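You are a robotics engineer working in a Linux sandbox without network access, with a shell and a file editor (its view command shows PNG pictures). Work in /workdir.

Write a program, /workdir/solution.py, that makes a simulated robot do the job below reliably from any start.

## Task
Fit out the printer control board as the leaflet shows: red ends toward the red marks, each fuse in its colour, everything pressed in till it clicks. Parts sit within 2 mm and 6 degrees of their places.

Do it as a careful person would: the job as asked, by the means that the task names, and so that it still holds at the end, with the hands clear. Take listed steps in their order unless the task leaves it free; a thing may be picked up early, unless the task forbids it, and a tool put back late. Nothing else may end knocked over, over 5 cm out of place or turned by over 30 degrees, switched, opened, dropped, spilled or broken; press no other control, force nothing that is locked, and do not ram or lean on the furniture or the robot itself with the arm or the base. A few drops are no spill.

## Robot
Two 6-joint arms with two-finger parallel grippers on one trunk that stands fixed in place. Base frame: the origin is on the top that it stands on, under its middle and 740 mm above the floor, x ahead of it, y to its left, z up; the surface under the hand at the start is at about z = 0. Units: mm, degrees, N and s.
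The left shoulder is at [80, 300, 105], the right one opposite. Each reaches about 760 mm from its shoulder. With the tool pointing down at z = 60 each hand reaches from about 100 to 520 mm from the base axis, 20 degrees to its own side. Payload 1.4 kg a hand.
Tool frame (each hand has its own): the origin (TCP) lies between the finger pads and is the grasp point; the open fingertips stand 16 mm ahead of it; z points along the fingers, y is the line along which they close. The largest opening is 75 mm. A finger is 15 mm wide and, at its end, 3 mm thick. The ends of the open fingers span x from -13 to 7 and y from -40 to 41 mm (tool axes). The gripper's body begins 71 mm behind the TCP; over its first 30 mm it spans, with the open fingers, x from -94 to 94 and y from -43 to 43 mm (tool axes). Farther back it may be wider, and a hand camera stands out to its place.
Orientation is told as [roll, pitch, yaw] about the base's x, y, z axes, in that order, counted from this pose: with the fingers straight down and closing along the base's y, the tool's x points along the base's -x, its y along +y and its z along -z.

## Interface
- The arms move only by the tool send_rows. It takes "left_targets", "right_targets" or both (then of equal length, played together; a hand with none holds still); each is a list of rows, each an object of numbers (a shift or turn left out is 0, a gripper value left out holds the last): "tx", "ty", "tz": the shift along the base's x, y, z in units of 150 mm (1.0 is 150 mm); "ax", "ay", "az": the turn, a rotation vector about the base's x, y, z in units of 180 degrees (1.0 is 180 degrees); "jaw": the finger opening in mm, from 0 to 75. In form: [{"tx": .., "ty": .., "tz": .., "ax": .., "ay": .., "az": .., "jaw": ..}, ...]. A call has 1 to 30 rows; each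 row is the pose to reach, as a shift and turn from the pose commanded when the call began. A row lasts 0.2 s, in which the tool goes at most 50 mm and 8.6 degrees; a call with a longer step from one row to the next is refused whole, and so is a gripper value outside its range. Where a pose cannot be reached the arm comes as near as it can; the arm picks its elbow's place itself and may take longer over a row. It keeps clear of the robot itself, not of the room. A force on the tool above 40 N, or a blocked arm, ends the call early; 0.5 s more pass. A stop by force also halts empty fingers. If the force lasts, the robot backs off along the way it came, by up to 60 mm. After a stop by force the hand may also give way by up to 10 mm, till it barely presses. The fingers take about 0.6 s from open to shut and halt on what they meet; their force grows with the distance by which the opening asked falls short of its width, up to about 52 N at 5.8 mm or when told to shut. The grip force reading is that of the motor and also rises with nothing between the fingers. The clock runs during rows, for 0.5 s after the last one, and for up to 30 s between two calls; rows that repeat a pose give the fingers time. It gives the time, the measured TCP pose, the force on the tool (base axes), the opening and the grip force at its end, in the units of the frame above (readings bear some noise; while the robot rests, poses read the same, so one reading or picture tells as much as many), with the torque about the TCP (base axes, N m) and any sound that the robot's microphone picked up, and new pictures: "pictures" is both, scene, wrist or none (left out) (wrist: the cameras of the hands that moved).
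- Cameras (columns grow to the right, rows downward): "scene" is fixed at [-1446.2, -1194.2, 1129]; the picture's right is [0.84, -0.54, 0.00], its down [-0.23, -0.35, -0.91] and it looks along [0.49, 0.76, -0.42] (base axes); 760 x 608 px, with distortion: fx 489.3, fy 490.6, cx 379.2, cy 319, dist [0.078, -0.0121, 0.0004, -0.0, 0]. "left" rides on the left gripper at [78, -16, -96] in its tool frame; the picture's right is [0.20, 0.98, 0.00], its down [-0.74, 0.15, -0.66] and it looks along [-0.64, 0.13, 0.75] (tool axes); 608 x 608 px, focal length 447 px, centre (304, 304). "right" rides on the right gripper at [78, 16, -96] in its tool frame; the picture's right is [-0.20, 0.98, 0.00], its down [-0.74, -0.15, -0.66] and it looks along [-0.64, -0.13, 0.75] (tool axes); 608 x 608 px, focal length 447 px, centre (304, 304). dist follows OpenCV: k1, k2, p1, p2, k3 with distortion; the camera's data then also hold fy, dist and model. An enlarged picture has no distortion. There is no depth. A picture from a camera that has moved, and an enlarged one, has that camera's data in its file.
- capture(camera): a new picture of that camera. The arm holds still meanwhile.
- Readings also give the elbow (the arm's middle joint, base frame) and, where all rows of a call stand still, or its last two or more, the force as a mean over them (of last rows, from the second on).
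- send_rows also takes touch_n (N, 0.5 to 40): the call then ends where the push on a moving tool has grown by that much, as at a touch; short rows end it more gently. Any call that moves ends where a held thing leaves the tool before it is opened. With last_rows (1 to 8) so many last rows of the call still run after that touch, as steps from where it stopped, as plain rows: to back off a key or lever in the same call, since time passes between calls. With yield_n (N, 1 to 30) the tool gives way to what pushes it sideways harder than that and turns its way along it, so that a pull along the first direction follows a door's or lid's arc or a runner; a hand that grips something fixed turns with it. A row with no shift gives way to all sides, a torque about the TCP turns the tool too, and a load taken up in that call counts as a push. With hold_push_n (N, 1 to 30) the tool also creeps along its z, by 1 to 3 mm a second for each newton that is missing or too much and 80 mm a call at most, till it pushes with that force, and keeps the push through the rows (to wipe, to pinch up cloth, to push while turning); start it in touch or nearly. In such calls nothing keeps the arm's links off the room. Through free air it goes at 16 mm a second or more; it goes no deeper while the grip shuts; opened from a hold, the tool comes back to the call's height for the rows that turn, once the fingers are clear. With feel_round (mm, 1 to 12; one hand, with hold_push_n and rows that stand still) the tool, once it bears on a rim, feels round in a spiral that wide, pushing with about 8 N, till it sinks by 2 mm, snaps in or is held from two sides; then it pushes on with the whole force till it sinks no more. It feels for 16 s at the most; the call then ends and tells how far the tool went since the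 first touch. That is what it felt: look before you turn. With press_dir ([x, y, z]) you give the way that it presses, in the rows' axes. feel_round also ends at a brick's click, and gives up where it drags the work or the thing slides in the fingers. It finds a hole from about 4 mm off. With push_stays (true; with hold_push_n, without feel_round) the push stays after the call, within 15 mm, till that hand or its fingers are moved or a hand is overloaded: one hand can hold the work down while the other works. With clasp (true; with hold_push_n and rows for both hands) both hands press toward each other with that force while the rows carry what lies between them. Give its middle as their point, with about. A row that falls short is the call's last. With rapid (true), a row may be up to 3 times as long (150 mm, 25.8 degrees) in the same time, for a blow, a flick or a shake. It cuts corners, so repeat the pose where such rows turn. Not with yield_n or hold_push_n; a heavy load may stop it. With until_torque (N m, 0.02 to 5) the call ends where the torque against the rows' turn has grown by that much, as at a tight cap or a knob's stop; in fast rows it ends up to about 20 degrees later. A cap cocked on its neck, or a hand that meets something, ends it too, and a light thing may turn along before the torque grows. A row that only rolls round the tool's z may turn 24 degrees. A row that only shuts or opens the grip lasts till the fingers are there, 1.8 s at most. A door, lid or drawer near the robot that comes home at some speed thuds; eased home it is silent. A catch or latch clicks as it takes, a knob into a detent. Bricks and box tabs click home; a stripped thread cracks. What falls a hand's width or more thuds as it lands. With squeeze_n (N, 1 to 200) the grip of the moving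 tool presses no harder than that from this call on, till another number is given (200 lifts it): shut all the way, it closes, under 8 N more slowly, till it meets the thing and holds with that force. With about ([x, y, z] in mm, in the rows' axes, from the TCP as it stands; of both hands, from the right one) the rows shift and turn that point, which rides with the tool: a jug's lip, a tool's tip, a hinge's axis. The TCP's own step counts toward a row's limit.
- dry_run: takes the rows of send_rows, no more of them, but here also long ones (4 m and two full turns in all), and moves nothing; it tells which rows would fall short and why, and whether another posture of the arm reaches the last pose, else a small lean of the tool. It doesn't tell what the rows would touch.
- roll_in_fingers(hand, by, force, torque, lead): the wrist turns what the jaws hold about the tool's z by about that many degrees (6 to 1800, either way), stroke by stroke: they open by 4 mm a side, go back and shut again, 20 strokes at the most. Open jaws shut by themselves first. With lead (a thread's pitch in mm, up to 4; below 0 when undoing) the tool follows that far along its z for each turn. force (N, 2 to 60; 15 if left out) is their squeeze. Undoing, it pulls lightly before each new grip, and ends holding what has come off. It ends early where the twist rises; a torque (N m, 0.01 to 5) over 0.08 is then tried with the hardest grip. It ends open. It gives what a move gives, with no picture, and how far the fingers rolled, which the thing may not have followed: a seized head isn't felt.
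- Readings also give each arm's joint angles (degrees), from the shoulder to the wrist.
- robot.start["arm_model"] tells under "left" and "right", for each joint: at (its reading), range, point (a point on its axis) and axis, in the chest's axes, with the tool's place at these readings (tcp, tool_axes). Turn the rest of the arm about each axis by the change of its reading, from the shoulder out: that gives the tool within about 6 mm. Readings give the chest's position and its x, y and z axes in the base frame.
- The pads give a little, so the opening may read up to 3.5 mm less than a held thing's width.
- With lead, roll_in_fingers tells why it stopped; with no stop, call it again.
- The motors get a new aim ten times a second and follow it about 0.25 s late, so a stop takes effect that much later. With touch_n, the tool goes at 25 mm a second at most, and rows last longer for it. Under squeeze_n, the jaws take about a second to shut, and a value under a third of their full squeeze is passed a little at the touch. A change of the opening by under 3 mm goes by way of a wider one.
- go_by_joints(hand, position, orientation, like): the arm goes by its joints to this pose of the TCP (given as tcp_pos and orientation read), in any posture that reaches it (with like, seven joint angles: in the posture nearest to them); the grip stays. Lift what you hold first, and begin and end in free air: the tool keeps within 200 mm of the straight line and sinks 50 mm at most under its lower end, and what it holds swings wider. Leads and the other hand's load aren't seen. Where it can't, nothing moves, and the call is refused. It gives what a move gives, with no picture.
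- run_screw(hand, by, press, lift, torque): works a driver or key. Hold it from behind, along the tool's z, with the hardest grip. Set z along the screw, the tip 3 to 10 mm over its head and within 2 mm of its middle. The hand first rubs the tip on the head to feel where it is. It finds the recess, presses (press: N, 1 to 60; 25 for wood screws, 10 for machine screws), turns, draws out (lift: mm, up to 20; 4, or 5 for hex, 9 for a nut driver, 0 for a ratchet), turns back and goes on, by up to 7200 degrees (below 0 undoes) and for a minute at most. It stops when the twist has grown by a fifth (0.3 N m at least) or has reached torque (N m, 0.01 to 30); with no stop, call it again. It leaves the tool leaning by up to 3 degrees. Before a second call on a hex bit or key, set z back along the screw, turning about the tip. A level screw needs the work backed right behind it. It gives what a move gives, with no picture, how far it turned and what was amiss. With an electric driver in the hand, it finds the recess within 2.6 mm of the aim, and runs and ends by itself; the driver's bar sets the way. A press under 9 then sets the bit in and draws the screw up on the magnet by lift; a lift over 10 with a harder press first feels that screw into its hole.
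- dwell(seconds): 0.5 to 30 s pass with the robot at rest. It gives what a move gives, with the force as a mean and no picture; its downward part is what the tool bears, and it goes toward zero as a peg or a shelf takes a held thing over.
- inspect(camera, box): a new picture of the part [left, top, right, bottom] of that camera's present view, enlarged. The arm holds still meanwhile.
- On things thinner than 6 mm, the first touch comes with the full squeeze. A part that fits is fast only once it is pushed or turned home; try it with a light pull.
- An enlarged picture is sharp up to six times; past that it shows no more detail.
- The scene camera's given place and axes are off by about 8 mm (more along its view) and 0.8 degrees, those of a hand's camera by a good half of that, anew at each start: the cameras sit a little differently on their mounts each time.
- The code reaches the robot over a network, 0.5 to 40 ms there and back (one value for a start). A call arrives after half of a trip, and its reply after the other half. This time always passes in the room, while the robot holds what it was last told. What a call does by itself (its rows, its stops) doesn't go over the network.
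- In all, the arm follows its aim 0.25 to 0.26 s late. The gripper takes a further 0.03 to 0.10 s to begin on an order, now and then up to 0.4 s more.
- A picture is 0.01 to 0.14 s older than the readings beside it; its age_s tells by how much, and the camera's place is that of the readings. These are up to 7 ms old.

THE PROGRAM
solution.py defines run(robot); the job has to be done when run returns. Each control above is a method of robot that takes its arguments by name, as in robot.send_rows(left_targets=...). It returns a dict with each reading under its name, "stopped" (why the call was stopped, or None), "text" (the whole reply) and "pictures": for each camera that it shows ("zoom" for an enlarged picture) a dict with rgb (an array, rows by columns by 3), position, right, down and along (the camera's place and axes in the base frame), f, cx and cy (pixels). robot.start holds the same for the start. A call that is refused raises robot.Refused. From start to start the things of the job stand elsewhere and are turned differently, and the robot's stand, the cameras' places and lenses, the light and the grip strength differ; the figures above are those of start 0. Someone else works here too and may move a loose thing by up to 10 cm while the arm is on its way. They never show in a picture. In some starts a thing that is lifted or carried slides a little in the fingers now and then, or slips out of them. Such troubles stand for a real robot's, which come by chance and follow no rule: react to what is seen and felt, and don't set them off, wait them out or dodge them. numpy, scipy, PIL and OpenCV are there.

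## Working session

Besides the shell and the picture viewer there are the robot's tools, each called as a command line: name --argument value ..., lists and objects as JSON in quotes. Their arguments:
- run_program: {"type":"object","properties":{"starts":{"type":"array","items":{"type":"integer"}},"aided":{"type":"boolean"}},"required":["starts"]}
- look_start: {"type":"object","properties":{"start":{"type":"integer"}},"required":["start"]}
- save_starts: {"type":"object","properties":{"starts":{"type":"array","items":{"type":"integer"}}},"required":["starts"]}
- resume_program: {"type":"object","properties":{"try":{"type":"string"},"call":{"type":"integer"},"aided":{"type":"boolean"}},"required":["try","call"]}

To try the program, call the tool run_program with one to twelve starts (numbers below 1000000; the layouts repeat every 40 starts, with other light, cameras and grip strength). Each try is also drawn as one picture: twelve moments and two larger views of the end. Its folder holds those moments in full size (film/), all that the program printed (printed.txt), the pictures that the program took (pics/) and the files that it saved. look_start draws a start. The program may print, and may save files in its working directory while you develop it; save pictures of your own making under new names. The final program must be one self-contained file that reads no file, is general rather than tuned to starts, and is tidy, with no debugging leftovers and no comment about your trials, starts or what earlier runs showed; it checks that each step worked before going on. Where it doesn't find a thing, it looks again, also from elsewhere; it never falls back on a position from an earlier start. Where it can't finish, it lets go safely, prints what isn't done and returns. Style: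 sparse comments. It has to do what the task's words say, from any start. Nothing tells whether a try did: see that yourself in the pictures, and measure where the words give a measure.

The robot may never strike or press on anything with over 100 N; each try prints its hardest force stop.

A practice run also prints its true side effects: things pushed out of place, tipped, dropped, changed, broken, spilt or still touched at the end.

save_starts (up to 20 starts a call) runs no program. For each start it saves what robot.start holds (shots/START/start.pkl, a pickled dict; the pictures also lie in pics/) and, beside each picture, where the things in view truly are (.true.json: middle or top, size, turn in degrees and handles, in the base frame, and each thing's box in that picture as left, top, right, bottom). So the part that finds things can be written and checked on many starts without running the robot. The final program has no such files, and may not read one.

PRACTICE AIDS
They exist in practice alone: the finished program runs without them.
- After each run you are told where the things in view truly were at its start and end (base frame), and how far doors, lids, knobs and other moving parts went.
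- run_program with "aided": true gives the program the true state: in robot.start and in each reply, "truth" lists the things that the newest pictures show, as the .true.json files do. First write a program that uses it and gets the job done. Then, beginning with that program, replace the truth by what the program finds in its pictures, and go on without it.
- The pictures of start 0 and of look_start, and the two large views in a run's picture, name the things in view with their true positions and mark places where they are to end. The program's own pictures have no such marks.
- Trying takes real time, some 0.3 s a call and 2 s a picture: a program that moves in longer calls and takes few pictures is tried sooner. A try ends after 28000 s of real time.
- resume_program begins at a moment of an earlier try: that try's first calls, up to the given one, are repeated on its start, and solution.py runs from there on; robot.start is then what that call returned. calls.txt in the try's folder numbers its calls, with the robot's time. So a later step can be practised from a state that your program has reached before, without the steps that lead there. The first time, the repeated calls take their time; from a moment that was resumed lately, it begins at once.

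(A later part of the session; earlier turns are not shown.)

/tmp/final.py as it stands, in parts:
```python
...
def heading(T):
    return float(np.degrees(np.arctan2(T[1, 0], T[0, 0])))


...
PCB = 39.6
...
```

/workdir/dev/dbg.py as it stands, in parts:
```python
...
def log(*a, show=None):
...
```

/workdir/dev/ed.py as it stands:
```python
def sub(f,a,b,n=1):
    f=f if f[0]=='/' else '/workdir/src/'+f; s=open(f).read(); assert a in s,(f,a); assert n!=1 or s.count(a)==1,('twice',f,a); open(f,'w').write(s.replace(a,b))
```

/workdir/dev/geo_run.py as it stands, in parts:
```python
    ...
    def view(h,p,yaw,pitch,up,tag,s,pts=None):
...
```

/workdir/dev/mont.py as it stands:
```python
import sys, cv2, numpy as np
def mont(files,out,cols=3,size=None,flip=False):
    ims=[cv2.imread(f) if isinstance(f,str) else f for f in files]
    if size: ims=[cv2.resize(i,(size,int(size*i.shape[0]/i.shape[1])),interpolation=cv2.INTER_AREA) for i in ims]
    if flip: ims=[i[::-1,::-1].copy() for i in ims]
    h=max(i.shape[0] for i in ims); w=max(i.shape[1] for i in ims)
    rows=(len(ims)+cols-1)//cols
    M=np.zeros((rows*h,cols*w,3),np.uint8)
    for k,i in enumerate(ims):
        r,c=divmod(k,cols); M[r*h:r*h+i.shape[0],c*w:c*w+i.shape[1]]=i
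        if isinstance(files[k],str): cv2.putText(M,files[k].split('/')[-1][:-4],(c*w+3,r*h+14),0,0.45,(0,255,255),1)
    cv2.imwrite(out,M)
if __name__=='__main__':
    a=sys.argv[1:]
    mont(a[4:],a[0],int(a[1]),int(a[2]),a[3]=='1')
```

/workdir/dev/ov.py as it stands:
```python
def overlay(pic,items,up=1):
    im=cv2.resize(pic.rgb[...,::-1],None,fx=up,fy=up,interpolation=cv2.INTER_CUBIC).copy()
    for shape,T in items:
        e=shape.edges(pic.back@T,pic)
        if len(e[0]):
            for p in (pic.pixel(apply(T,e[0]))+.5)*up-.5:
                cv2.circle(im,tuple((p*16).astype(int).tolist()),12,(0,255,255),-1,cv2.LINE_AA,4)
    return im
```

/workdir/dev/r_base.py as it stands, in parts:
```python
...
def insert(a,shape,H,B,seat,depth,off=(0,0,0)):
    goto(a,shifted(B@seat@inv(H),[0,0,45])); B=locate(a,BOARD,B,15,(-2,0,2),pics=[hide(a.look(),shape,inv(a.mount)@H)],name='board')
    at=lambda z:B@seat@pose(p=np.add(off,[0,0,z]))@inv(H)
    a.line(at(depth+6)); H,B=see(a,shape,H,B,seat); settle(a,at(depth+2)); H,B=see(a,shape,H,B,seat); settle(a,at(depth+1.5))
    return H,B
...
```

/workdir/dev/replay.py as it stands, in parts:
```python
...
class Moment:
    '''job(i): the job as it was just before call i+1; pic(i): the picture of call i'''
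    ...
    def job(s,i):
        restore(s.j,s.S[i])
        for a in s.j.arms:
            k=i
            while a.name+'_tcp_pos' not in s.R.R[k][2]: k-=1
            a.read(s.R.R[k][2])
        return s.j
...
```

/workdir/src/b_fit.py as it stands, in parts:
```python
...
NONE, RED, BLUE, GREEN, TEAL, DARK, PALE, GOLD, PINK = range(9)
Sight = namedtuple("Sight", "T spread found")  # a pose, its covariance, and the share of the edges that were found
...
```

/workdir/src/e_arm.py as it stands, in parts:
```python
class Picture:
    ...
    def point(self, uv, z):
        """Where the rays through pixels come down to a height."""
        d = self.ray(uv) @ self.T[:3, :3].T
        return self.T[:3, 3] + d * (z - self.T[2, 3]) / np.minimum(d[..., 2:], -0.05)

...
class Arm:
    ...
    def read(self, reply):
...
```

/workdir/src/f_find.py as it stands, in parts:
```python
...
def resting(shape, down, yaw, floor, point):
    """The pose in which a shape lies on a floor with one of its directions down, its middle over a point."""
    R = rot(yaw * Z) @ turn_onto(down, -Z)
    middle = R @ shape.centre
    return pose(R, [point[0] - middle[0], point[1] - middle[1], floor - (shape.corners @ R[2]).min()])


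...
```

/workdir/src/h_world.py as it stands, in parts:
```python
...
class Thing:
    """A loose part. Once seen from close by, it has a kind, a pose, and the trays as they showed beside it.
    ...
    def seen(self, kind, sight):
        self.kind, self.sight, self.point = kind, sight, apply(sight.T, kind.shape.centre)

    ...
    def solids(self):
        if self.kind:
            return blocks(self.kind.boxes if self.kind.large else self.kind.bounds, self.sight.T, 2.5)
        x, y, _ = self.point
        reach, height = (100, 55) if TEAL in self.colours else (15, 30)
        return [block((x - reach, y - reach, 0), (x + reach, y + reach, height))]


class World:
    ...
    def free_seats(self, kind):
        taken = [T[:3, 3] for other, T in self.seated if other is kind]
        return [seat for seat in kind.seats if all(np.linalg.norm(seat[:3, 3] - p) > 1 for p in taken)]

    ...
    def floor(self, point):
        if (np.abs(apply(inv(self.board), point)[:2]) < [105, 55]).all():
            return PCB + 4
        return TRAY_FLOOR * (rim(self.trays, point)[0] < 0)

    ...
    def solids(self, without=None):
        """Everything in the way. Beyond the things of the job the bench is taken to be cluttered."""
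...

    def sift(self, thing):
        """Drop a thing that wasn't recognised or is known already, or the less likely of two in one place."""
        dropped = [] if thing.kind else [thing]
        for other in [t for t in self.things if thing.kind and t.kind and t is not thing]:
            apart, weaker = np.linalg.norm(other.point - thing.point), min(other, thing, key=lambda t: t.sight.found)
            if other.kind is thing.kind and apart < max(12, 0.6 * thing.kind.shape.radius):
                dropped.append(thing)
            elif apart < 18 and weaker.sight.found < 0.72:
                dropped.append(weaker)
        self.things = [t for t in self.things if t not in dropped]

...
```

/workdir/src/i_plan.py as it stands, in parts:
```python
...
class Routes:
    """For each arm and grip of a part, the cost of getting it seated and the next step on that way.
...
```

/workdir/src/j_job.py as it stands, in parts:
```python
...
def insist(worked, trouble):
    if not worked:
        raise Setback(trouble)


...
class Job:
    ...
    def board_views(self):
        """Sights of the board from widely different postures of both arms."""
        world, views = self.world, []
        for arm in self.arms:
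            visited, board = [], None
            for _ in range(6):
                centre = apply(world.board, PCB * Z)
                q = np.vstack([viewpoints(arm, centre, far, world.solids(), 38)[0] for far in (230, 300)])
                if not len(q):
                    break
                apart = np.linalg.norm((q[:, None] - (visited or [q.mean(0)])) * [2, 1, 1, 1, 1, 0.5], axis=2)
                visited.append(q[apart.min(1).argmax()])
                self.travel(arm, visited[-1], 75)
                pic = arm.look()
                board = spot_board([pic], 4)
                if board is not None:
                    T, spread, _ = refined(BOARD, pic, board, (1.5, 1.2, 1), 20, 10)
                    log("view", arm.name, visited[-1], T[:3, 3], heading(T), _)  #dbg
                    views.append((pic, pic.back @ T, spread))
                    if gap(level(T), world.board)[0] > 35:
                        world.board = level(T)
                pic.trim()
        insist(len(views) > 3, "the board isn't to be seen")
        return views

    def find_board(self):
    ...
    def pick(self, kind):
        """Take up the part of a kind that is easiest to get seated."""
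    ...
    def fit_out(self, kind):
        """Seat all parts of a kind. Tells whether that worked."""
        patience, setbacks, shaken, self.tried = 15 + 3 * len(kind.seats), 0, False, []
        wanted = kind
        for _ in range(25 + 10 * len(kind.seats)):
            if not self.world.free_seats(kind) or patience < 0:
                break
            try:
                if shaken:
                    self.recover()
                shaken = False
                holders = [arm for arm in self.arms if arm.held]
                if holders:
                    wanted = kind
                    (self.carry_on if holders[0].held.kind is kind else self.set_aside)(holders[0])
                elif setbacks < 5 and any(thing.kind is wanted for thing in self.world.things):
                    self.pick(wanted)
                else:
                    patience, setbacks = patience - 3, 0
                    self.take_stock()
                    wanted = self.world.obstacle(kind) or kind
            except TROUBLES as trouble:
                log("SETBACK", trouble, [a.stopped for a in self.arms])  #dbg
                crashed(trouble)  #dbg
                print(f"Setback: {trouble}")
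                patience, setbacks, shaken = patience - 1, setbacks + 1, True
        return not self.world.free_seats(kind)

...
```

```bash
cd /workdir; sed -n 308,378p src/j_job.py; ls runs | tail -20; cat runs/052_start450/printed.txt | head -40; wc -l runs/052_start450/calls.txt
```

```text
                colours = patch.slide(rival.T)[0] > 0.95 * patch.slide(sight.T)[0]
                if rival.found > max(sight.found + (0.15 if colours else 0.4), 0.6):
                    sight = rival
        log("hold", kind.name, arm.opening, offset(inv(T), inv(sight.T) @ arm.T, 16 * Z), sight.found, show=(pic, kind.shape, sight.T))  #dbg
        if sight.found > 0.4:
            arm.held = Held(kind, g, inv(arm.T) @ sight.T)
        if sight.found > 0.7 and askew < 0.4 and kind.widths[g] > 9:
            arm.middles.append(apply(arm.held.T @ kind.grips[g], 12 * Z)[1])
        far, turn = gap(T, arm.held.T)
        return far < 3.5 and turn < 10

    def release(self, arm, spare):
        held, arm.held = arm.held, None
        arm.jaws(max(held.kind.widths[held.grip], arm.opening + 1) + spare)

    def withdraw(self, arm):
        arm.line(raised(arm.T, 14))
        arm.line(arm.tool(hover(arm, raised(arm.T, -14))))

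    # ------------------------------------------------------------ the steps

    def pick(self, kind):
        """Take up the part of a kind that is easiest to get seated."""
        world, options = self.world, []
        for thing in [t for t in world.things if t.kind is kind]:
            failures = [cost for point, cost in self.tried if np.linalg.norm(point - thing.point) < 12]
            costs = picking(self.arms, kind, thing.sight.T, world.around(thing))
            options.append((thing, costs + sum(failures), failures))
        thing, start, failures = min(options, key=lambda option: option[1].min())
        self.sought = thing
        best = np.isfinite(start.min()) and Routes(world, self.arms, kind, world.solids(thing)).best(start)
        if (not best or len(failures) % 3 == 2) and not kind.large:
            self.tried.append((thing.point, 0))
            self.dislodge(thing)
            return
        insist(best, f"no way to take the {kind.name}")
        arm, g = self.arms[best[0]], best[1]
        self.tried.append((thing.point, 3 * np.outer([a is arm for a in self.arms], kind.alike(g))))
        log("PICK", kind.name, thing.point, arm.name, g, kind.widths[g], start[best], (thing.sight.T @ kind.grips[g])[:3, 2])  #dbg

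        def goal(height):
            return raised(thing.sight.T @ kind.grips[g], height)

        planned = goal(0)
        self.travel(arm, hover(arm, planned), kind.gapes[g])
        self.watch(arm, thing, 28 if kind.large else 14)
        if gap(planned, goal(0))[1] > 6 or min(arm.solve(goal(height))[1] for height in (0, 14)) <= 0:
            self.tried.pop()
            return
        self.close_in(arm, thing, goal)
        beyond, short = (5, 7) if kind.shallow[g] else (0, 3.5)
        insist(arm.lower(goal(0), beyond, short), "the fingers didn't get round the part")
        self.watch(arm, thing, 3)
        log("down", offset(goal(0), arm.T, 16 * Z)[:3], arm.stopped)  #dbg
        insist(arm.T[2, 3] - goal(0)[2, 3] < short + 2, "the fingers didn't get round the part")
        if not kind.shallow[g]:
            arm.settle(goal(0), 1.5, 0 * Z)
        insist(self.grasp(arm, kind, g, thing.sight.T), f"the fingers missed the {kind.name}")
        world.things.remove(thing)
        self.tried.pop()
        if not kind.large:
            self.draw_out(arm, thing)
        self.withdraw(arm)

    def draw_out(self, arm, thing):
        """Slide a part that lies beside a tray well clear of the lip, which it could hook when lifted."""
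        outside, way = rim(thing.trays, thing.point - thing.drift)
        spare = outside - ((thing.point - apply(thing.sight.T, thing.kind.shape.corners)) @ way).max()
        if outside > 0 and spare < 10:
            goals = np.array([shifted(arm.T, (wanted - spare) * way + Z) for wanted in (16, 13, 10)])
            free = room(arm, arm.solve(raised(goals, 4))[0], self.world.around(thing), arm.opening) > 0
050_start426
050_start428
050_start431
050_start434
050_start436
050_start439
051_start434
052_start440
052_start441
052_start442
052_start443
052_start444
052_start445
052_start446
052_start447
052_start448
052_start449
052_start450
052_start451
053_start450
Setback: the board is no longer where it was
Setback: the board is no longer where it was
Not fitted: stepper driver, blue fuse, red fuse, terminal block, terminal block, wireless module, fan bridge
1679 runs/052_start450/calls.txt
```

```bash
cd /workdir; cat src/f_find.py; cat dev/fin.py; cat dev/pseudo.py
```

```text
# ---------------------------------------------------------------- finding things in pictures

BOARD = Shape(board_boxes(), 1.5)
TRAY = Shape([box(PINK, (220, 290, 3), 10)], 3)
FACES = [-Z, X, -X, Y, -Y, Z]
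SLANTS = [unit(np.array(d, float)) for d in itertools.product((-1, 0, 1), repeat=3) if np.abs(d).sum() > 1]


def doubt(T, shift, turn, axes=np.eye(3)):
    """Covariance, in a thing's own axes, of shifts and turns along other axes."""
    R = np.kron(np.eye(2), axes.T @ T[:3, :3])
    return R.T @ np.diag(np.r_[shift * np.ones(3), turn * np.ones(3)] ** 2) @ R


def white_balance(pics):
    """The gains that make the commonest colour, the mat's, grey."""
    rgb = np.vstack([pic.rgb[:400:6, ::6].reshape(-1, 3) for pic in pics]).astype(np.float32)
    logs = np.log(rgb[(rgb.min(1) > 70) & (rgb.max(1) < 245)])
    logs -= logs.mean(1, keepdims=True)
    cast = np.zeros(3, np.float32)
    for width in (0.25, 0.15, 0.1, 0.06):
        cast = np.median(logs[np.linalg.norm(logs - cast, axis=1) < width], 0)
    return np.exp(-cast)


def blobs(pic, mask, height):
    """The connected patches of a mask: pixels, area in square mm, and place at a height."""
    count, labels, stats, middles = cv2.connectedComponentsWithStats(mask.astype(np.uint8))
    for k in range(1, count):
        if stats[k, cv2.CC_STAT_AREA] >= 12:
            point = pic.point(middles[k], height)
            depth = apply(pic.back, point)[2]
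            if depth < 750:
                yield labels == k, stats[k, cv2.CC_STAT_AREA] * (depth / pic.f) ** 2, point


def coloured(pic, *colours):
    return (pic.maps[list(colours)].max(0) > 128) & (pic.hidden == 0)


def refined(shape, pic, T, reaches, shift, turn):
    return fit(shape, T, [pic], reaches, T, doubt(T, shift, turn))


def best_fits(shape, pic, patch, poses, count, reaches, shift, *turns):
    """Score poses by colour, refine the best few that differ, and give them with their merits."""
    chosen, results = [], []
    for _, _, T in sorted(map(patch.slide, poses), key=lambda t: -t[0]):
        if len(chosen) < count and all(gap(T, other)[1] > 35 for other in chosen):
            chosen.append(T)
            sight = clearest(refined(shape, pic, T, reaches, shift, turn) for turn in turns)
            score, share, _ = patch.slide(sight.T)
            results.append((max(score, 0) * sight.found, share, sight))
    return results


def spot_board(pics, slack=1.0, shape=BOARD):
    """The board in the picture that shows it best, or None."""
    def placings(point):
        return [pose(rot(yaw * Z), point * [1, 1, 0]) for yaw in range(0, 360, 8)]

    best = None
    for pic in pics:
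        for _, area, point in blobs(pic, coloured(pic, GREEN), PCB):
            if area > 3000:
                for reach in (70, 35):
                    T = max(map(Patch(pic, shape, point, reach).slide, placings(point)), key=lambda t: t[0])[2]
                    point = pic.point(pic.pixel(apply(T, PCB * Z)), PCB)
                how = (9, 6, 4, 3, 2, 1.5, 1.2), (30, 30, 3 * slack), (slack, slack, 10)
                merit, share, sight = max(best_fits(shape, pic, Patch(pic, shape, point, 20), placings(point), 2, *how),
                                          key=lambda result: (result[0], result[2].found))
                if sight.found < 0.85:  # the sockets repeat, so the fit may be off by one
                    others = [refined(shape, pic, sight.T @ pose(p=33 * s * X), *how) for s in SIDES]
                    sight = clearest([sight] + others)
                if sight.found > (0.66 if share > 0.3 else 0.8) and (best is None or merit > best[0]):
                    best = merit, sight.T
        pic.trim()


def level(T, z=0.0):
    return pose(rot(heading(T) * Z), [T[0, 3], T[1, 3], z])


def calibrate(arms, views, board):
    """Set the joint offsets and camera turns with which all views show one level board.

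    A view is a picture, the board's pose in its camera, and that pose's covariance. Gives the
    board's pose and how far (mm) each view is left from it."""
    size = np.tile([1.2, 0.8, 0.8, 2.0, 1.5, 2.2, 0.35, 0.35, 0.35], 2)
    floor = np.diag(np.square([0.5, 0.5, 0.5, 0.12, 0.12, 0.12]))
    weights = [np.linalg.cholesky(np.linalg.inv(spread + floor)).T for _, _, spread in views]

    def misses(x):
        for arm, errors in zip(arms, x[:18].reshape(2, 9)):
            arm.adjust(errors.copy())
        T = pose(rot(x[20] * Z), [x[18], x[19], 0])
        return T, [offset(T, pic.T @ seen, BOARD.centre) for pic, seen, _ in views]

    def misfit(x):
        return np.concatenate([x[:18] / size] + [w @ m for w, m in zip(weights, misses(x)[1])])

    x = np.r_[arms[0].errors, arms[1].errors, board[:2, 3], heading(board)]
    x = least_squares(misfit, least_squares(misfit, x, loss="soft_l1").x, loss="cauchy", f_scale=3).x
    T, left = misses(x)
    return T, np.linalg.norm(np.array(left)[:, :3], axis=1)


def spot_leaflet(pics):
    """The pose of the middle of the leaflet's foot, from the lowest row of its green figures."""
    figures = [(153, 72, 32), (51, 72, 18), (-50, 86, 14), (-155, 74, 18)]
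    marks = [(u + 32 * i, v + half * j, 1) for u, v, half in figures for i in (-1, 0, 1) for j in (-1, 0, 1)]
    marks += [(u + 32 * i, v + (half + 22) * j, -1) for u, v, half in figures for i in (-1, 0, 1) for j in (-1, 1)]
    marks += [(u, v, -1) for u in (212, 101, 0, -103, -212) for v in (55, 90)]
    u, v, sign = np.array(marks, float).T
    points = np.c_[v * np.cos(LEAN), u, v * np.sin(LEAN)]
    inks = []
    for pic in pics:
        r, g, _ = cv2.split(cv2.blur(pic.rgb, (7, 7)) * pic.arm.balance)
        ink = (ramp((g - r) / (g + r + 10), 0.02, 0.07) - 0.2) * (pic.hidden == 0)
        inks.append(cv2.copyMakeBorder(ink[1:-1, 1:-1], 1, 1, 1, 1, cv2.BORDER_CONSTANT, value=0))
    best = np.array([480.0, 0, 0])
    for span, step in (((120, 360, 12), (10, 15, 4)), ((12, 18, 4), (3, 3, 1))):
        grid = best + np.array(list(itertools.product(*(np.arange(-a, a + 1, b) for a, b in zip(span, step)))))
        placed = points @ spin(2, -grid[:, 2]) + (grid * [1, 1, 0])[:, None]
        best = grid[sum(sample(ink, pic.pixel(placed).clip(-9, 999)) @ sign for pic, ink in zip(pics, inks)).argmax()]
    return pose(rot(best[2] * Z), best * [1, 1, 0])


def spot_trays(pics):
    """The poses of the pink trays, their long sides along y."""
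    x, y = np.meshgrid(np.arange(0, 700, 2.0), np.arange(-800, 800, 2.0))
    ground, votes = np.dstack([x, y, 0 * x + 12]), 0 * x
    for pic in pics:
        uv = pic.pixel(ground).clip(-9, 999)
        votes += (sample(pic.maps[PINK], uv) - 100.0) * pic.sees(uv)
        pic.trim()
    mask = cv2.morphologyEx((votes > 0).astype(np.uint8), cv2.MORPH_OPEN, np.ones((5, 5)))
    mask = cv2.morphologyEx(mask, cv2.MORPH_CLOSE, np.ones((35, 35)))
    trays = []
    for outline in cv2.findContours(mask, cv2.RETR_EXTERNAL, cv2.CHAIN_APPROX_SIMPLE)[0]:
        if cv2.contourArea(outline) > 6000:
            (u, v), _, yaw = cv2.minAreaRect(outline)
            trays.append(pose(rot(((yaw + 45) % 90 - 45) * Z), [2 * u, 2 * v - 800, 0]))
    return trays


def tray_in(pic, T):
    """A tray's pose, made to agree with as much of its lip as a picture shows."""
    spread = doubt(T, (15, 15, 0.1), (0.05, 0.05, 2))
    sight = clearest(fit(TRAY, T @ pose(p=(d, d, 0)), [pic], (20, 12, 6, 3, 2, 1.5), T, spread) for d in (0, 15, -15))
    log("tray", offset(T, sight.T, TRAY.centre), sight.found, show=(pic, TRAY, sight.T)) if sight.found else 0  #dbg
    return level(sight.T) if sight.found > 0.35 else T


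def resting(shape, down, yaw, floor, point):
    """The pose in which a shape lies on a floor with one of its directions down, its middle over a point."""
    R = rot(yaw * Z) @ turn_onto(down, -Z)
    middle = R @ shape.centre
    return pose(R, [point[0] - middle[0], point[1] - middle[1], floor - (shape.corners @ R[2]).min()])


def recognise(kinds, pic, point, floor, slack):
    """Which of the kinds lies near a point, and how; or None."""
    results, uv = [], pic.pixel(point)
    for downs, step in ((FACES, 15), (SLANTS, 20)):
        for kind in kinds:
            shape, poses = kind.shape, []
            for down in (d for d in downs if not kind.symmetric or d[0] + 0.1 * d[1] >= 0):
                height = apply(resting(shape, down, 0, floor, point), shape.centre)[2]
                poses += [resting(shape, down, yaw, floor, pic.point(uv, height)) for yaw in range(0, 360, step)]
            patch = Patch(pic, shape, point, slack)
            fits = best_fits(shape, pic, patch, poses, 4, kind.reaches, (9, 9, 2.5), 15, (1, 1, 15))
            results += [(*result, kind) for result in fits]
        _, share, sight, kind = max(results, key=lambda r: r[0] * (1 + 0.08 * r[2].T[2, 2]))
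        if sight.found > 0.7 and share > 0.55:
            break
    if kind.large:  # its two fans look alike
        results = []
        for T in (sight.T @ pose(p=80 * s * X) for s in (-1, 0, 1)):
            patch = Patch(pic, kind.shape, apply(T, kind.shape.centre), 10)
            merit, *rest = best_fits(kind.shape, pic, patch, [T], 1, kind.reaches, (9, 9, 2.5), 5)[0]
            results.append((merit / patch.scale ** 2, *rest))
        _, share, sight = max(results, key=lambda r: r[0])
    if sight.found < 0.45 or share < 0.35:
        return None
    height, ray = apply(sight.T, kind.shape.corners)[..., 2].min() - floor, sight.T[:3, 3] - pic.T[:3, 3]
    if height < 4.5:  # distance is what one picture tells least well
        sight = sight._replace(T=shifted(sight.T, -ray * height / ray[2]))
    return kind, sight


def perched(kind, pic, seat):
    """The kind and sight of a part that stands in a seat without being home; or None."""
    starts = [turned(raised(seat, 3), rot(lean * axis), apply(seat, 6 * Z))
              for axis in seat[:3, :2].T for lean in (-24, -12, 12, 24)]
    sight = clearest(refined(kind.shape, pic, T, kind.reaches, 2, 8) for T in starts)
    return (kind, sight) if sight.found > 0.6 else None


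def follow(pic, kind, sight, slack, solids):
    """A new sight of a part within some mm of an earlier one, and how well its colours agree.

    The solids round it, which may hide some of it, are taken to have moved with it."""
    spread, results = sight.spread + doubt(sight.T, slack / 5, slack / 8), []
    for _ in range(2):
        patch = Patch(pic, kind.shape, apply(sight.T, kind.shape.centre), slack)
        new = clearest(fit(kind.shape, T, [pic], kind.reaches, sight.T, spread)
                       for T in (patch.slide(sight.T)[2], sight.T))
        results.append((new, patch.slide(new.T)[1]))
        if new.found > 0.8:
            break
        pic.screen(kind.shape, new.T, solids @ sight.T @ inv(new.T))
    new, share = max(results, key=lambda result: result[0].found)
    log("follow", kind.name, offset(sight.T, new.T, kind.shape.centre), new.found, share, results[0][0].found, show=(pic, kind.shape, new.T))  #dbg
    return new, share


def loose_patches(pic, known):
    """Places of small coloured patches that known shapes don't account for, with the kinds' colours in them."""
    expected = np.zeros_like(pic.hidden)
    for shape, T in known:
        expected = np.maximum(expected, pic.drawing(shape, T))
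    margin = pic.f / 70
    masks = {c: coloured(pic, c) & (grow(expected == c, margin) == 0) for c in (RED, BLUE)}
    masks[GREEN] = coloured(pic, GREEN) & (grow(expected > 0, 2.5 * margin) == 0)
    whole = 1 - grow(1 - grow(np.any(list(masks.values()), 0), margin / 2), margin / 2)
    for pixels, area, point in blobs(pic, whole, 12):
        if 25 < area < 900:
            yield point, {c for c, mask in masks.items() if (mask & pixels).sum() > 0.1 * pixels.sum()}


def nearest_patch(pic, point, colours, known):
    """The place of the patch of some colours that lies nearest to a point in a picture; or None."""
    if TEAL in colours:
        masks = [mask for mask, area, p in blobs(pic, coloured(pic, TEAL), 30)
                 if area > 400 and np.linalg.norm(p - point) < 200]
        if not masks:
            return None
        return np.percentile(pic.point(np.argwhere(np.any(masks, 0))[:, ::-1], 30), (1, 99), axis=0).mean(0)
    places = [pic.point(pic.pixel(p), point[2]) for p, seen in loose_patches(pic, known) if seen & colours]
    return min(places, key=lambda p: np.linalg.norm(p - point), default=None)
# rebuild pictures of a run without log
import sys; sys.path.insert(0,'/workdir/dev')
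from replay import *
import lib
class Final:
    def __init__(s,name):
        s.d=glob.glob('/workdir/runs/'+name)[0]
        start=start_of(0); start=dict(start); start['pictures']={h:s.data('000_'+h) for h in ('left','right')}
        s.job=Job(Fake(start_of(0))); s.nominal=[a.seat.copy() for a in s.job.arms]
        F=sorted(glob.glob(s.d+'/pics/*.png'),key=lambda f:int(f.split('/')[-1].split('_')[0]))[3:23]
        pics=[s.pic(os.path.basename(f)[:-4],int('right' in os.path.basename(f)),75) for f in F]
        for a in s.job.arms:
            own=[p for p in pics if p.arm is a]; a.balance=white_balance(own); a.seat=find_mount(own,a.seat,75); a.adjust(np.zeros(9))
    def data(s,n):
        d=json.load(open(f'{s.d}/pics/{n}.json')); d['rgb']=cv2.imread(f'{s.d}/pics/{n}.png')[...,::-1].copy(); return d
    def pic(s,n,k,opening):
        d=s.data(n); a=s.job.arms[k]
        a.reading=pose(frame(d['right'],d['down'],d['along']),d['position'])@inv(s.nominal[k]); a.angles=joints(a.side,a.reading); a.opening=opening
        return Picture(d,a)
# pseudo-replay of a run without log: its pictures are fed in order
import sys; sys.path.insert(0,'/workdir/dev')
from fin import *
import traceback
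class Done(BaseException): pass
def pseudo(name,last):
    d=glob.glob('/workdir/runs/'+name)[0]
    N=[os.path.basename(f)[:-4] for f in sorted(glob.glob(d+'/pics/*.png'),key=lambda f:int(f.split('/')[-1].split('_')[0]))[3:]]
    job=Job(Fake(start_of(0))); nominal=[a.seat.copy() for a in job.arms]
    def play(self,path,jaw=None,**k):
        self.reading=path[-1]; self.angles=joints(self.side,self.reading)
        if jaw is not None: self.opening=float(jaw)
        return True
    def take(self,*a):
        n=N.pop(0)
        if int(n.split('_')[0])>last: raise Done
        D=json.load(open(f'{d}/pics/{n}.json')); D['rgb']=cv2.imread(f'{d}/pics/{n}.png')[...,::-1].copy()
        R=pose(frame(D['right'],D['down'],D['along']),D['position'])@inv(nominal[job.arms.index(self)])
        print('  pic',n,self.name,traceback.extract_stack()[-2].name,traceback.extract_stack()[-3].name,'off %.0f %.0f'%gap(R,self.reading))
        self.reading=R; self.angles=joints(self.side,R); return Picture(D,self)
    Arm.play,Arm.look,Arm.zoom=play,take,take
    lib.log=lambda *a,**k: print(*map(fmt,a))
    return job
```

```bash
cd /workdir; ls runs/052_start450; ls runs/052_start450/pics | grep png | sort -n | sed -n '1,260p' | tr '\n' ' '; diff -rq src dev/bak/src052; cmp solution.py dev/bak/final052.py
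```

```text
calls.txt
film
film.png
pics
printed.txt
solution.py
000_left.png 000_right.png 000_scene.png 005_left.png 007_left.png 009_left.png 011_left.png 014_left.png 016_left.png 018_left.png 020_left.png 024_left.png 026_left.png 030_right.png 032_right.png 034_right.png 037_right.png 039_right.png 041_right.png 044_right.png 046_right.png 050_right.png 052_right.png 057_left.png 061_left.png 065_left.png 068_left.png 071_left.png 073_left.png 078_right.png 082_right.png 086_right.png 089_right.png 091_right.png 095_right.png 097_right.png 100_right.png 102_right.png 105_right.png 107_right.png 110_zoom.png 111_zoom.png 114_zoom.png 116_zoom.png 118_zoom.png 119_zoom.png 121_zoom.png 122_zoom.png 125_zoom.png 127_zoom.png 129_zoom.png 131_zoom.png 134_zoom.png 136_zoom.png 139_zoom.png 141_zoom.png 143_zoom.png 145_zoom.png 146_zoom.png 148_zoom.png 149_zoom.png 152_zoom.png 154_zoom.png 157_zoom.png 160_zoom.png 163_zoom.png 166_zoom.png 170_zoom.png 172_zoom.png 173_left.png 178_right.png 179_zoom.png 182_zoom.png 183_left.png 187_right.png 188_zoom.png 192_zoom.png 199_zoom.png 202_zoom.png 205_zoom.png 209_zoom.png 211_zoom.png 212_left.png 214_left.png 215_zoom.png 225_zoom.png 227_zoom.png 229_zoom.png 232_zoom.png 236_zoom.png 238_zoom.png 239_left.png 242_left.png 243_zoom.png 252_zoom.png 254_zoom.png 256_zoom.png 259_zoom.png 263_zoom.png 266_zoom.png 267_left.png 269_left.png 270_zoom.png 278_zoom.png 280_zoom.png 282_zoom.png 288_zoom.png 293_zoom.png 295_zoom.png 296_left.png 298_left.png 299_zoom.png 308_zoom.png 311_zoom.png 313_zoom.png 323_left.png 325_left.png 327_left.png 329_zoom.png 332_zoom.png 334_zoom.png 336_zoom.png 338_zoom.png 340_zoom.png 343_zoom.png 346_zoom.png 356_left.png 358_left.png 360_left.png 362_zoom.png 364_zoom.png 366_zoom.png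 369_zoom.png 371_zoom.png 381_left.png 383_left.png 385_left.png 387_zoom.png 388_zoom.png 390_zoom.png 393_zoom.png 395_zoom.png 406_left.png 408_left.png 410_left.png 412_zoom.png 413_zoom.png 416_zoom.png 418_zoom.png 428_left.png 430_left.png 432_left.png 434_zoom.png 436_zoom.png 437_zoom.png 440_zoom.png 442_zoom.png 452_left.png 454_left.png 456_left.png 458_zoom.png 460_zoom.png 461_zoom.png 464_zoom.png 466_zoom.png 476_left.png 478_left.png 480_left.png 482_zoom.png 484_zoom.png 485_zoom.png 488_zoom.png 490_zoom.png 501_left.png 503_left.png 505_left.png 507_zoom.png 508_zoom.png 510_zoom.png 512_zoom.png 525_left.png 527_left.png 529_left.png 531_zoom.png 533_zoom.png 534_zoom.png 536_zoom.png 538_zoom.png 550_left.png 552_left.png 554_left.png 556_zoom.png 557_zoom.png 559_zoom.png 561_zoom.png 571_left.png 574_left.png 576_left.png 578_zoom.png 579_zoom.png 581_zoom.png 583_zoom.png 593_left.png 595_left.png 597_left.png 599_zoom.png 601_zoom.png 602_zoom.png 605_zoom.png 607_zoom.png 617_left.png 619_left.png 621_left.png 623_zoom.png 624_zoom.png 626_zoom.png 628_zoom.png 640_left.png 642_left.png 644_left.png 646_zoom.png 647_zoom.png 649_zoom.png 651_zoom.png 661_left.png 663_left.png 665_left.png 667_zoom.png 668_zoom.png 671_zoom.png 673_zoom.png 685_left.png 687_left.png 689_left.png 691_zoom.png 692_zoom.png 694_zoom.png 696_zoom.png 706_left.png 708_left.png 711_left.png 713_zoom.png 715_zoom.png 716_zoom.png 718_zoom.png 720_zoom.png 731_left.png 733_left.png 735_left.png 737_zoom.png 738_zoom.png 740_zoom.png 742_zoom.png 756_left.png 758_left.png 760_left.png 762_zoom.png 763_zoom.png 765_zoom.png 767_zoom.png 
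```

```bash
cd /workdir; python - <<'E'
import glob,collections,re
C=collections.Counter()
for f in sorted(glob.glob('runs/*/printed.txt')):
    t=open(f).read()
    if 'calibrated' not in t: continue
    rounds=t.split('calibrated')[:-1]
    n=[(len(re.findall(r'view left',r)),len(re.findall(r'view right',r))) for r in rounds]
    for k in n: C[k]+=1
    if any(min(k)<4 for k in n) or len(n)>1: print(f.split('/')[1],n)
print(C)
E
cat dev/ed.py; cat dev/mk.sh
```

```text
Counter()
def sub(f,a,b,n=1):
    f=f if f[0]=='/' else '/workdir/src/'+f; s=open(f).read(); assert a in s,(f,a); assert n!=1 or s.count(a)==1,('twice',f,a); open(f,'w').write(s.replace(a,b))
#!/bin/bash
# usage: mk.sh [extra files] -> solution.py with logging;  mk.sh final -> without
cd /workdir
if [ "$1" = final ]; then cat src/[a-z]_*.py | grep -v '#dbg' > solution.py; else cat src/[a-z]_*.py dev/dbg.py "$@" > solution.py; fi
python -c "import ast;ast.parse(open('solution.py').read())"
```

```bash
cd /workdir; ls runs/053_start450 | head; python - <<'E'
import glob,collections,re
C=collections.Counter()
for f in sorted(glob.glob('runs/*/log.txt')):
    t=open(f).read()
    if 'calibrated' not in t: continue
    rounds=t.split('calibrated')[:-1]
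    n=[(len(re.findall(r'view left',r)),len(re.findall(r'view right',r))) for r in rounds]
    for k in n: C[k]+=1
    if any(min(k)<4 for k in n) or len(n)>1: print(f.split('/')[1],n)
print(C)
E
grep -n "def log" -A14 dev/dbg.py
```

```text
calls.txt
film
film.png
log.txt
o0085_tray.jpg
o0088_tray.jpg
o0091_tray.jpg
o0098_tray.jpg
o0101_tray.jpg
o0113_follow.jpg
028_start0 [(5, 5), (5, 5), (5, 4)]
031_start36 [(3, 5)]
035_start44 [(6, 6), (6, 6), (6, 6)]
038_start40 [(6, 5), (6, 6)]
038_start42 [(4, 3)]
038_start52 [(6, 5), (6, 6), (5, 6)]
038_start71 [(6, 5), (6, 6)]
040_start83 [(5, 6), (6, 6)]
040_start92 [(6, 6), (5, 6)]
041_start127 [(3, 5)]
041_start130 [(5, 3)]
041_start136 [(3, 5)]
041_start137 [(4, 6), (5, 6), (5, 6)]
043_start186 [(3, 6)]
043_start196 [(2, 5)]
043_start199 [(6, 3)]
044_start209 [(5, 6), (5, 6), (5, 6)]
044_start212 [(6, 6), (6, 6)]
044_start236 [(3, 5)]
044_start239 [(4, 3), (6, 4)]
045_start252 [(6, 6), (6, 6), (6, 6)]
045_start276 [(3, 5)]
046_start282 [(3, 5)]
046_start297 [(5, 5), (6, 6), (6, 6)]
046_start319 [(6, 3)]
047_start336 [(3, 5)]
047_start339 [(5, 6), (6, 6)]
049_start362 [(3, 5)]
051_start434 [(5, 6), (6, 6)]
Counter({(6, 6): 41, (5, 6): 31, (5, 5): 17, (6, 5): 16, (6, 4): 11, (4, 6): 10, (3, 5): 8, (4, 5): 5, (5, 4): 4, (4, 3): 2, (6, 3): 2, (4, 4): 1, (5, 3): 1, (3, 6): 1, (2, 5): 1})
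11:def log(*a, show=None):
12-    if not LOGF: LOGF.append(open('log.txt', 'w'))
13-    print(CALLS[0], 't%.0f' % CALLS[1], 'c%.0f' % time.process_time(), *map(fmt, a), file=LOGF[0], flush=True)
14-    if show:
15-        pic, shape, T = show
16-        im = pic.rgb[..., ::-1].copy(); e = shape.edges(pic.back @ T, pic)
17-        if len(e[0]):
18-            for p in pic.pixel(apply(T, e[0])):
19-                cv2.circle(im, tuple((p * 16).astype(int).tolist()), 16, (0, 255, 255), -1, cv2.LINE_AA, 4)
20-        cv2.imwrite('o%04d_%s.jpg' % (CALLS[0], a[0]), im)
21-JOB = []
22-def snapshot(job):
23-    w, n = job.world, job.kinds.index
24-    return dict(arms=[(a.seat, a.errors, a.balance, a.held and (n(a.held.kind), a.held.grip, a.held.T)) for a in job.arms], middles=[a.middles for a in job.arms], board=w.board, leaflet=w.leaflet, trays=w.trays,
25-                things=[(t.point, t.colours, t.kind and n(t.kind), t.sight and tuple(t.sight), t.trays) for t in w.things], seated=[(n(k), T) for k, T in w.seated])
```

```bash
cd /workdir; python - <<'E'
import sys; sys.path.insert(0,'/workdir/dev')
from ed import sub
sub('j_job.py','''        insist(len(views) > 3, "the board isn't to be seen")
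        return views
''','''            insist(sum(view[0].arm is arm for view in views) > 1, f"the {arm.name} camera doesn't see the board")
        return views
''')
sub('j_job.py','''        best = np.isfinite(start.min()) and Routes(world, self.arms, kind, world.solids(thing)).best(start)
''','''        routes = Routes(world, self.arms, kind, world.solids(thing))
        if np.isinf(routes.value).all():  # a mark on the board can pass for a loose part
            world.things = [t for t in world.things if t is thing or not world.doubtful(t)]
            routes = Routes(world, self.arms, kind, world.solids(thing))
        insist(np.isfinite(routes.value).any(), f"the {kind.name}'s seat isn't free")
        best = np.isfinite(start.min()) and routes.best(start)
''')
sub('h_world.py','''    def sift(self, thing):
''','''    def doubtful(self, thing):
        """Whether a thing seems to lie on the board but has never shown clearly."""
        return self.floor(thing.point) > PCB and not (thing.kind and thing.sight.found > 0.75)

    def sift(self, thing):
''')
E
grep -n "^PCB\|PCB =" src/*.py; sed -n '/def board_views/,/return views/p' src/j_job.py; sed -n 1,60p dev/replay.py; cat /tmp/t7.py 2>/dev/null | head -20
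```

```text
src/c_parts.py:6:PCB = 39.6
    def board_views(self):
        """Sights of the board from widely different postures of both arms."""
        world, views = self.world, []
        for arm in self.arms:
            visited, board = [], None
            for _ in range(6):
                centre = apply(world.board, PCB * Z)
                q = np.vstack([viewpoints(arm, centre, far, world.solids(), 38)[0] for far in (230, 300)])
                if not len(q):
                    break
                apart = np.linalg.norm((q[:, None] - (visited or [q.mean(0)])) * [2, 1, 1, 1, 1, 0.5], axis=2)
                visited.append(q[apart.min(1).argmax()])
                self.travel(arm, visited[-1], 75)
                pic = arm.look()
                board = spot_board([pic], 4)
                if board is not None:
                    T, spread, _ = refined(BOARD, pic, board, (1.5, 1.2, 1), 20, 10)
                    log("view", arm.name, visited[-1], T[:3, 3], heading(T), _)  #dbg
                    views.append((pic, pic.back @ T, spread))
                    if gap(level(T), world.board)[0] > 35:
                        world.board = level(T)
                pic.trim()
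            insist(sum(view[0].arm is arm for view in views) > 1, f"the {arm.name} camera doesn't see the board")
        return views
from lib import *
class Diverged(BaseException): pass
class Replay:
    replay=True
    def __init__(s,d,stop=10**9):
        s.d=d; s.R=[]; s.stop=stop
        with open(d+'/replies.pkl','rb') as f:
            try:
                while True: s.R.append(pickle.load(f))
            except EOFError: pass
        F=sorted(glob.glob(d+'/pics/*.png'),key=lambda f:int(f.split('/')[-1].split('_')[0]))[3:]
        s.files=dict(zip([i for i,(n,k,r) in enumerate(s.R) if i and r['pictures']],F))
        s.i=0; s.start=s.get(0)
    def get(s,i):
        r=copy.deepcopy(s.R[i][2])
        for c,p in r['pictures'].items():
            p['rgb']=cv2.imread(s.files[i] if i else f'{s.d}/pics/000_{c}.png')[...,::-1].copy()
        return r
    def __getattr__(s,name):
        def call(**k):
            s.i+=1
            if s.i>=len(s.R) or s.i>s.stop or s.R[s.i][0]!=name: raise Diverged(s.i)
            return s.get(s.i)
        return call
class Moment:
    '''job(i): the job as it was just before call i+1; pic(i): the picture of call i'''
    def __init__(s,name):
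        s.d=glob.glob('/workdir/runs/'+name)[0]; s.R=Replay(s.d); s.S={}
        with open(s.d+'/states.pkl','rb') as f:
            try:
                while True: i,st=pickle.load(f); s.S[i]=st
            except (EOFError,pickle.UnpicklingError): pass
        s.j=Job(s.R)
    def job(s,i):
        restore(s.j,s.S[i])
        for a in s.j.arms:
            k=i
            while a.name+'_tcp_pos' not in s.R.R[k][2]: k-=1
            a.read(s.R.R[k][2])
        return s.j
    def pic(s,i):
        j=s.job(i-1); n,k,r=s.R.R[i]; return Picture(list(s.R.get(i)['pictures'].values())[0],j.arms[k['camera']=='right'])
def overlay(pic,shape,T):
    im=pic.rgb[...,::-1].copy(); e=shape.edges(pic.back@T,pic); im[pic.hidden>0]//=2
    if len(e[0]):
        for p in pic.pixel(apply(T,e[0])): cv2.circle(im,tuple((p*16).astype(int).tolist()),16,(0,255,255),-1,cv2.LINE_AA,4)
    return im
if __name__=='__main__':
    d=glob.glob('/workdir/runs/'+sys.argv[1]+'*')[0]; o='/tmp/rp'+sys.argv[1]; os.makedirs(o,exist_ok=True); os.chdir(o)
    try: run(Replay(d,int(sys.argv[2]) if sys.argv[2:] else 10**9))
    except Diverged as e: print('diverged',e)
import sys; sys.path.insert(0,'/workdir/dev')
from pseudo import *
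os.chdir('/tmp'); job=pseudo('052_start450',157)
try: job.get_bearings()
except Done: print('out of pictures')
print([(t.kind and t.kind.name,t.point.round()) for t in job.world.things])
```

```bash
cd /workdir; dev/mk.sh; head -5 dev/lib.py; grep -n "PICK" runs/053_start450/log.txt | head -6; cat > /tmp/t8.py <<'E'
import sys; sys.path.insert(0,'/workdir/dev')
from replay import *
import lib
os.chdir('/tmp')
L=[l for l in open('/workdir/runs/053_start450/log.txt') if 'PICK' in l]
i=int(L[4].split()[0]); M=Moment('053_start450')
class Stop(BaseException): pass
def travel(*a,**k): raise Stop
lib.log=lambda *a,**k: print(*map(fmt,a))
for found in (None,0.6,0.9,'unknown'):
    j=M.job(i); j.tried=[]; j.travel=travel; w=j.world; kind=j.kinds[0]
    seat=(w.board@w.free_seats(kind)[0])[:3,3]
    if found:
        t=Thing(seat+[0,6,4.],[RED])
        if found!='unknown':
            T=resting(j.kinds[2].shape,-Z,0,PCB+4,seat+[0,6,0]); t.seen(j.kinds[2],Sight(T,np.eye(6),found))
        w.things.append(t)
    n=len(w.things)
    try: j.pick(kind)
    except Stop: print(found,'goes on',n,len(w.things))
    except Setback as e: print(found,'setback',e)
E
OMP_NUM_THREADS=1 timeout 200 python /tmp/t8.py
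```

```text
import glob,pickle,json,sys,time,copy,types
exec(''.join(open(f).read() for f in sorted(glob.glob('/workdir/src/[a-z]_*.py'))))
exec(open('/workdir/dev/dbg.py').read())
from mont import mont
np.set_printoptions(precision=2,suppress=True,linewidth=180)
47:110 t225 c60 PICK stepper driver [282. 525.3 17.3] left 0 10.30 0.00 [-0. 0. -1.]
66:139 t254 c62 PICK stepper driver [264.4 396.5 17.2] left 0 10.30 0.00 [-0. 0. -1.]
85:167 t278 c63 PICK stepper driver [291.2 329.4 17.2] left 4 10.30 0.26 [ 0.1 0.2 -1. ]
104:194 t305 c65 PICK stepper driver [220.8 636.2 11.2] left 0 10.30 0.14 [-0. 0. -1.]
112:205 t325 c68 PICK stepper driver [188.3 646.1 11.2] left 0 10.30 0.00 [-0. 0. -1.]
131:231 t358 c70 PICK stepper driver [261.6 442.4 17.2] left 37 18.40 0.70 [-0. 0. -1.]
PICK stepper driver [188.25 646.13 11.15] left 0 10.30 0.00 [-0.01 0.01 -1. ]
None goes on 8 8
PICK stepper driver [188.25 646.13 11.15] left 0 10.30 0.00 [-0.01 0.01 -1. ]
0.6 goes on 9 9
PICK stepper driver [188.25 646.13 11.15] left 0 10.30 0.00 [-0.01 0.01 -1. ]
0.9 goes on 9 9
PICK stepper driver [188.25 646.13 11.15] left 0 10.30 0.00 [-0.01 0.01 -1. ]
unknown goes on 9 9
```

```bash
cd /workdir; sed -i 's/L\[4\]/L[5]/' /tmp/t8.py; OMP_NUM_THREADS=1 timeout 200 python /tmp/t8.py; dev/mk.sh final; python dev/unused.py; grep -c "dbg\|log(" solution.py; awk 'length>120' solution.py | wc -l; diff dev/bak/final052.py solution.py; cp solution.py dev/bak/final054.py; cp -r src dev/bak/src054
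```

```text
PICK stepper driver [261.63 442.43 17.25] left 37 18.40 0.70 [-0.01 0.02 -1. ]
None goes on 7 7
PICK stepper driver [261.63 442.43 17.25] left 37 18.40 0.70 [-0.01 0.02 -1. ]
0.6 goes on 8 8
PICK stepper driver [261.63 442.43 17.25] left 37 18.40 0.70 [-0.01 0.02 -1. ]
0.9 goes on 8 8
PICK stepper driver [261.63 442.43 17.25] left 37 18.40 0.70 [-0.01 0.02 -1. ]
unknown goes on 8 8
undefined set()
never read {'run', '__init__'}
attrs never read set()
[] 2183
['    logs = np.log(rgb[(rgb.min(1) > 70) & (rgb.max(1) < 245)])']
1
0
1215a1216,1219
>     def doubtful(self, thing):
>         """Whether a thing seems to lie on the board but has never shown clearly."""
>         return self.floor(thing.point) > PCB and not (thing.kind and thing.sight.found > 0.75)
> 
1675c1679
<         insist(len(views) > 3, "the board isn't to be seen")
---
>             insist(sum(view[0].arm is arm for view in views) > 1, f"the {arm.name} camera doesn't see the board")
1856c1860,1865
<         best = np.isfinite(start.min()) and Routes(world, self.arms, kind, world.solids(thing)).best(start)
---
>         routes = Routes(world, self.arms, kind, world.solids(thing))
>         if np.isinf(routes.value).all():  # a mark on the board can pass for a loose part
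>             world.things = [t for t in world.things if t is thing or not world.doubtful(t)]
>             routes = Routes(world, self.arms, kind, world.solids(thing))
>         insist(np.isfinite(routes.value).any(), f"the {kind.name}'s seat isn't free")
>         best = np.isfinite(start.min()) and routes.best(start)
```

```bash
cd /workdir; python - <<'E'
import sys; sys.path.insert(0,'/workdir/dev')
from ed import sub
sub('j_job.py','''                    self.pick(wanted)
                else:
''','''                    self.pick(wanted)
                    setbacks += 0 if any(arm.held for arm in self.arms) else 0.5
                else:
''')
E
sed -i 's/T=resting(j.kinds\[2\].shape,-Z,0,PCB+4,seat+\[0,6,0\]); t.seen(j.kinds\[2\]/T=resting(j.kinds[4].shape,X,0,PCB+4,seat+[0,6,0]); t.seen(j.kinds[4]/' /tmp/t8.py; OMP_NUM_THREADS=1 timeout 200 python /tmp/t8.py; dev/mk.sh final; python dev/unused.py; grep -n "dbg" solution.py; cp solution.py dev/bak/final054.py; rm -rf dev/bak/src054; cp -r src dev/bak/src054; sed -n '/def fit_out/,/return not self/p' solution.py
```

```text
PICK stepper driver [261.63 442.43 17.25] left 37 18.40 0.70 [-0.01 0.02 -1. ]
None goes on 7 7
PICK stepper driver [261.63 442.43 17.25] left 37 18.40 0.70 [-0.01 0.02 -1. ]
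0.6 goes on 8 8
PICK stepper driver [261.63 442.43 17.25] left 37 18.40 0.70 [-0.01 0.02 -1. ]
0.9 goes on 8 8
PICK stepper driver [261.63 442.43 17.25] left 37 18.40 0.70 [-0.01 0.02 -1. ]
unknown goes on 8 8
undefined set()
never read {'__init__', 'run'}
attrs never read set()
[] 2184
['    logs = np.log(rgb[(rgb.min(1) > 70) & (rgb.max(1) < 245)])']
    def fit_out(self, kind):
        """Seat all parts of a kind. Tells whether that worked."""
        patience, setbacks, shaken, self.tried = 15 + 3 * len(kind.seats), 0, False, []
        wanted = kind
        for _ in range(25 + 10 * len(kind.seats)):
            if not self.world.free_seats(kind) or patience < 0:
                break
            try:
                if shaken:
                    self.recover()
                shaken = False
                holders = [arm for arm in self.arms if arm.held]
                if holders:
                    wanted = kind
                    (self.carry_on if holders[0].held.kind is kind else self.set_aside)(holders[0])
                elif setbacks < 5 and any(thing.kind is wanted for thing in self.world.things):
                    self.pick(wanted)
                    setbacks += 0 if any(arm.held for arm in self.arms) else 0.5
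                else:
                    patience, setbacks = patience - 3, 0
                    self.take_stock()
                    wanted = self.world.obstacle(kind) or kind
            except TROUBLES as trouble:
                print(f"Setback: {trouble}")
                patience, setbacks, shaken = patience - 1, setbacks + 1, True
        return not self.world.free_seats(kind)
```

```bash
cd /workdir; cat > /tmp/t9.py <<'E'
import sys; sys.path.insert(0,'/workdir/dev')
from replay import *
import lib
os.chdir('/tmp')
L=[l for l in open('/workdir/runs/053_start450/log.txt') if 'PICK' in l]
i=int(L[5].split()[0]); M=Moment('053_start450')
j=M.job(i); w=j.world; kind=j.kinds[0]
print([k.name for k in j.kinds], len(w.seated), [(w.board@s)[:3,3] for s in w.free_seats(kind)], w.board[:3,3], heading(w.board), w.leaflet[:3,3], heading(w.leaflet))
print([(t.kind.name,t.point.round(),round(t.sight.found,2)) for t in w.things])
th=[t for t in w.things if t.kind is kind]
for t in th:
    R=Routes(w,j.arms,kind,w.solids(t)); print(np.isfinite(R.value).sum(1),R.value.min(1))
E
OMP_NUM_THREADS=1 timeout 200 python /tmp/t9.py; sed -n 120,135p runs/053_start450/log.txt | cut -c1-200
```

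```text
['stepper driver', 'blue fuse', 'red fuse', 'terminal block', 'wireless module', 'fan bridge'] 4 [array([343.33,  89.6 ,  42.1 ])] [330.7  158.02   0.  ] -97.97733120179309 [513. 180.   0.] 2.0
[('blue fuse', array([458.,  57.,   2.]), np.float64(0.8)), ('terminal block', array([228., 160.,  12.]), np.float64(0.97)), ('terminal block', array([341., -75.,  18.]), np.float64(0.9)), ('red fuse', array([438., 246.,   2.]), np.float64(0.83)), ('fan bridge', array([ 438., -154.,   28.]), np.float64(0.98)), ('stepper driver', array([262., 442.,  17.]), np.float64(0.94)), ('wireless module', array([ 216., -159.,    8.]), np.float64(0.86))]
[24 22] [0.   0.06]
219 t347 c69 hold stepper driver 9.20 [ 0.1 -0. -0.1 0. 0.1 -0.1] 0.85
220 t347 c69 board [-0.3 -1.4 0.5 -0.5 -0.3 0.1] 0.88
223 t349 c69 hold stepper driver 9.20 [-0.2 -0. 0.2 0.2 -0.2 0.1] 0.82
223 t349 c70 board [ 0.2 0.2 -0.1 0.2 -0. 0.2] 0.89
224 t350 c70 aim [ 0.1 -0.3 -0.1 0.1 -0. 0. ]
225 t352 c70 ! (heard: snap) stopped in row 5 (left hand): the force on the tool changed by as much as was asked; the commanded pose now lies on the row's line, as far along as the tool got
225 t352 c70 pushed click [-0.3 -0.3 0.1] [-5.8 2.9 -1.7]
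226 t353 c70 home [-0.3 -0.4 -0.9] [-2.7 1. 9.6]
228 t357 c70 let go 15.30 [-0.3 -0.6 0.4]
231 t358 c70 board [ 0.2 -0.1 0.5 -0.1 -0. -0.1] 0.97
231 t358 c70 confirm [ 0.1 -0.4 0.6 0.4 0.1 0. ] 0.79
231 t358 c70 PICK stepper driver [261.6 442.4 17.2] left 37 18.40 0.70 [-0. 0. -1.]
233 t363 c70 follow stepper driver [0.1 0.8 0.1 0.5 0.1 0. ] 0.93 0.73 0.93
235 t366 c71 follow stepper driver [-0.5 0.4 -0.1 0.1 -0. -0. ] 0.87 0.70 0.87
238 t368 c71 follow stepper driver [-0.3 0.1 -0.1 0.1 -0. -0. ] 0.88 0.69 0.88
238 t368 c71 down [-0. 1. 0.7] None
```

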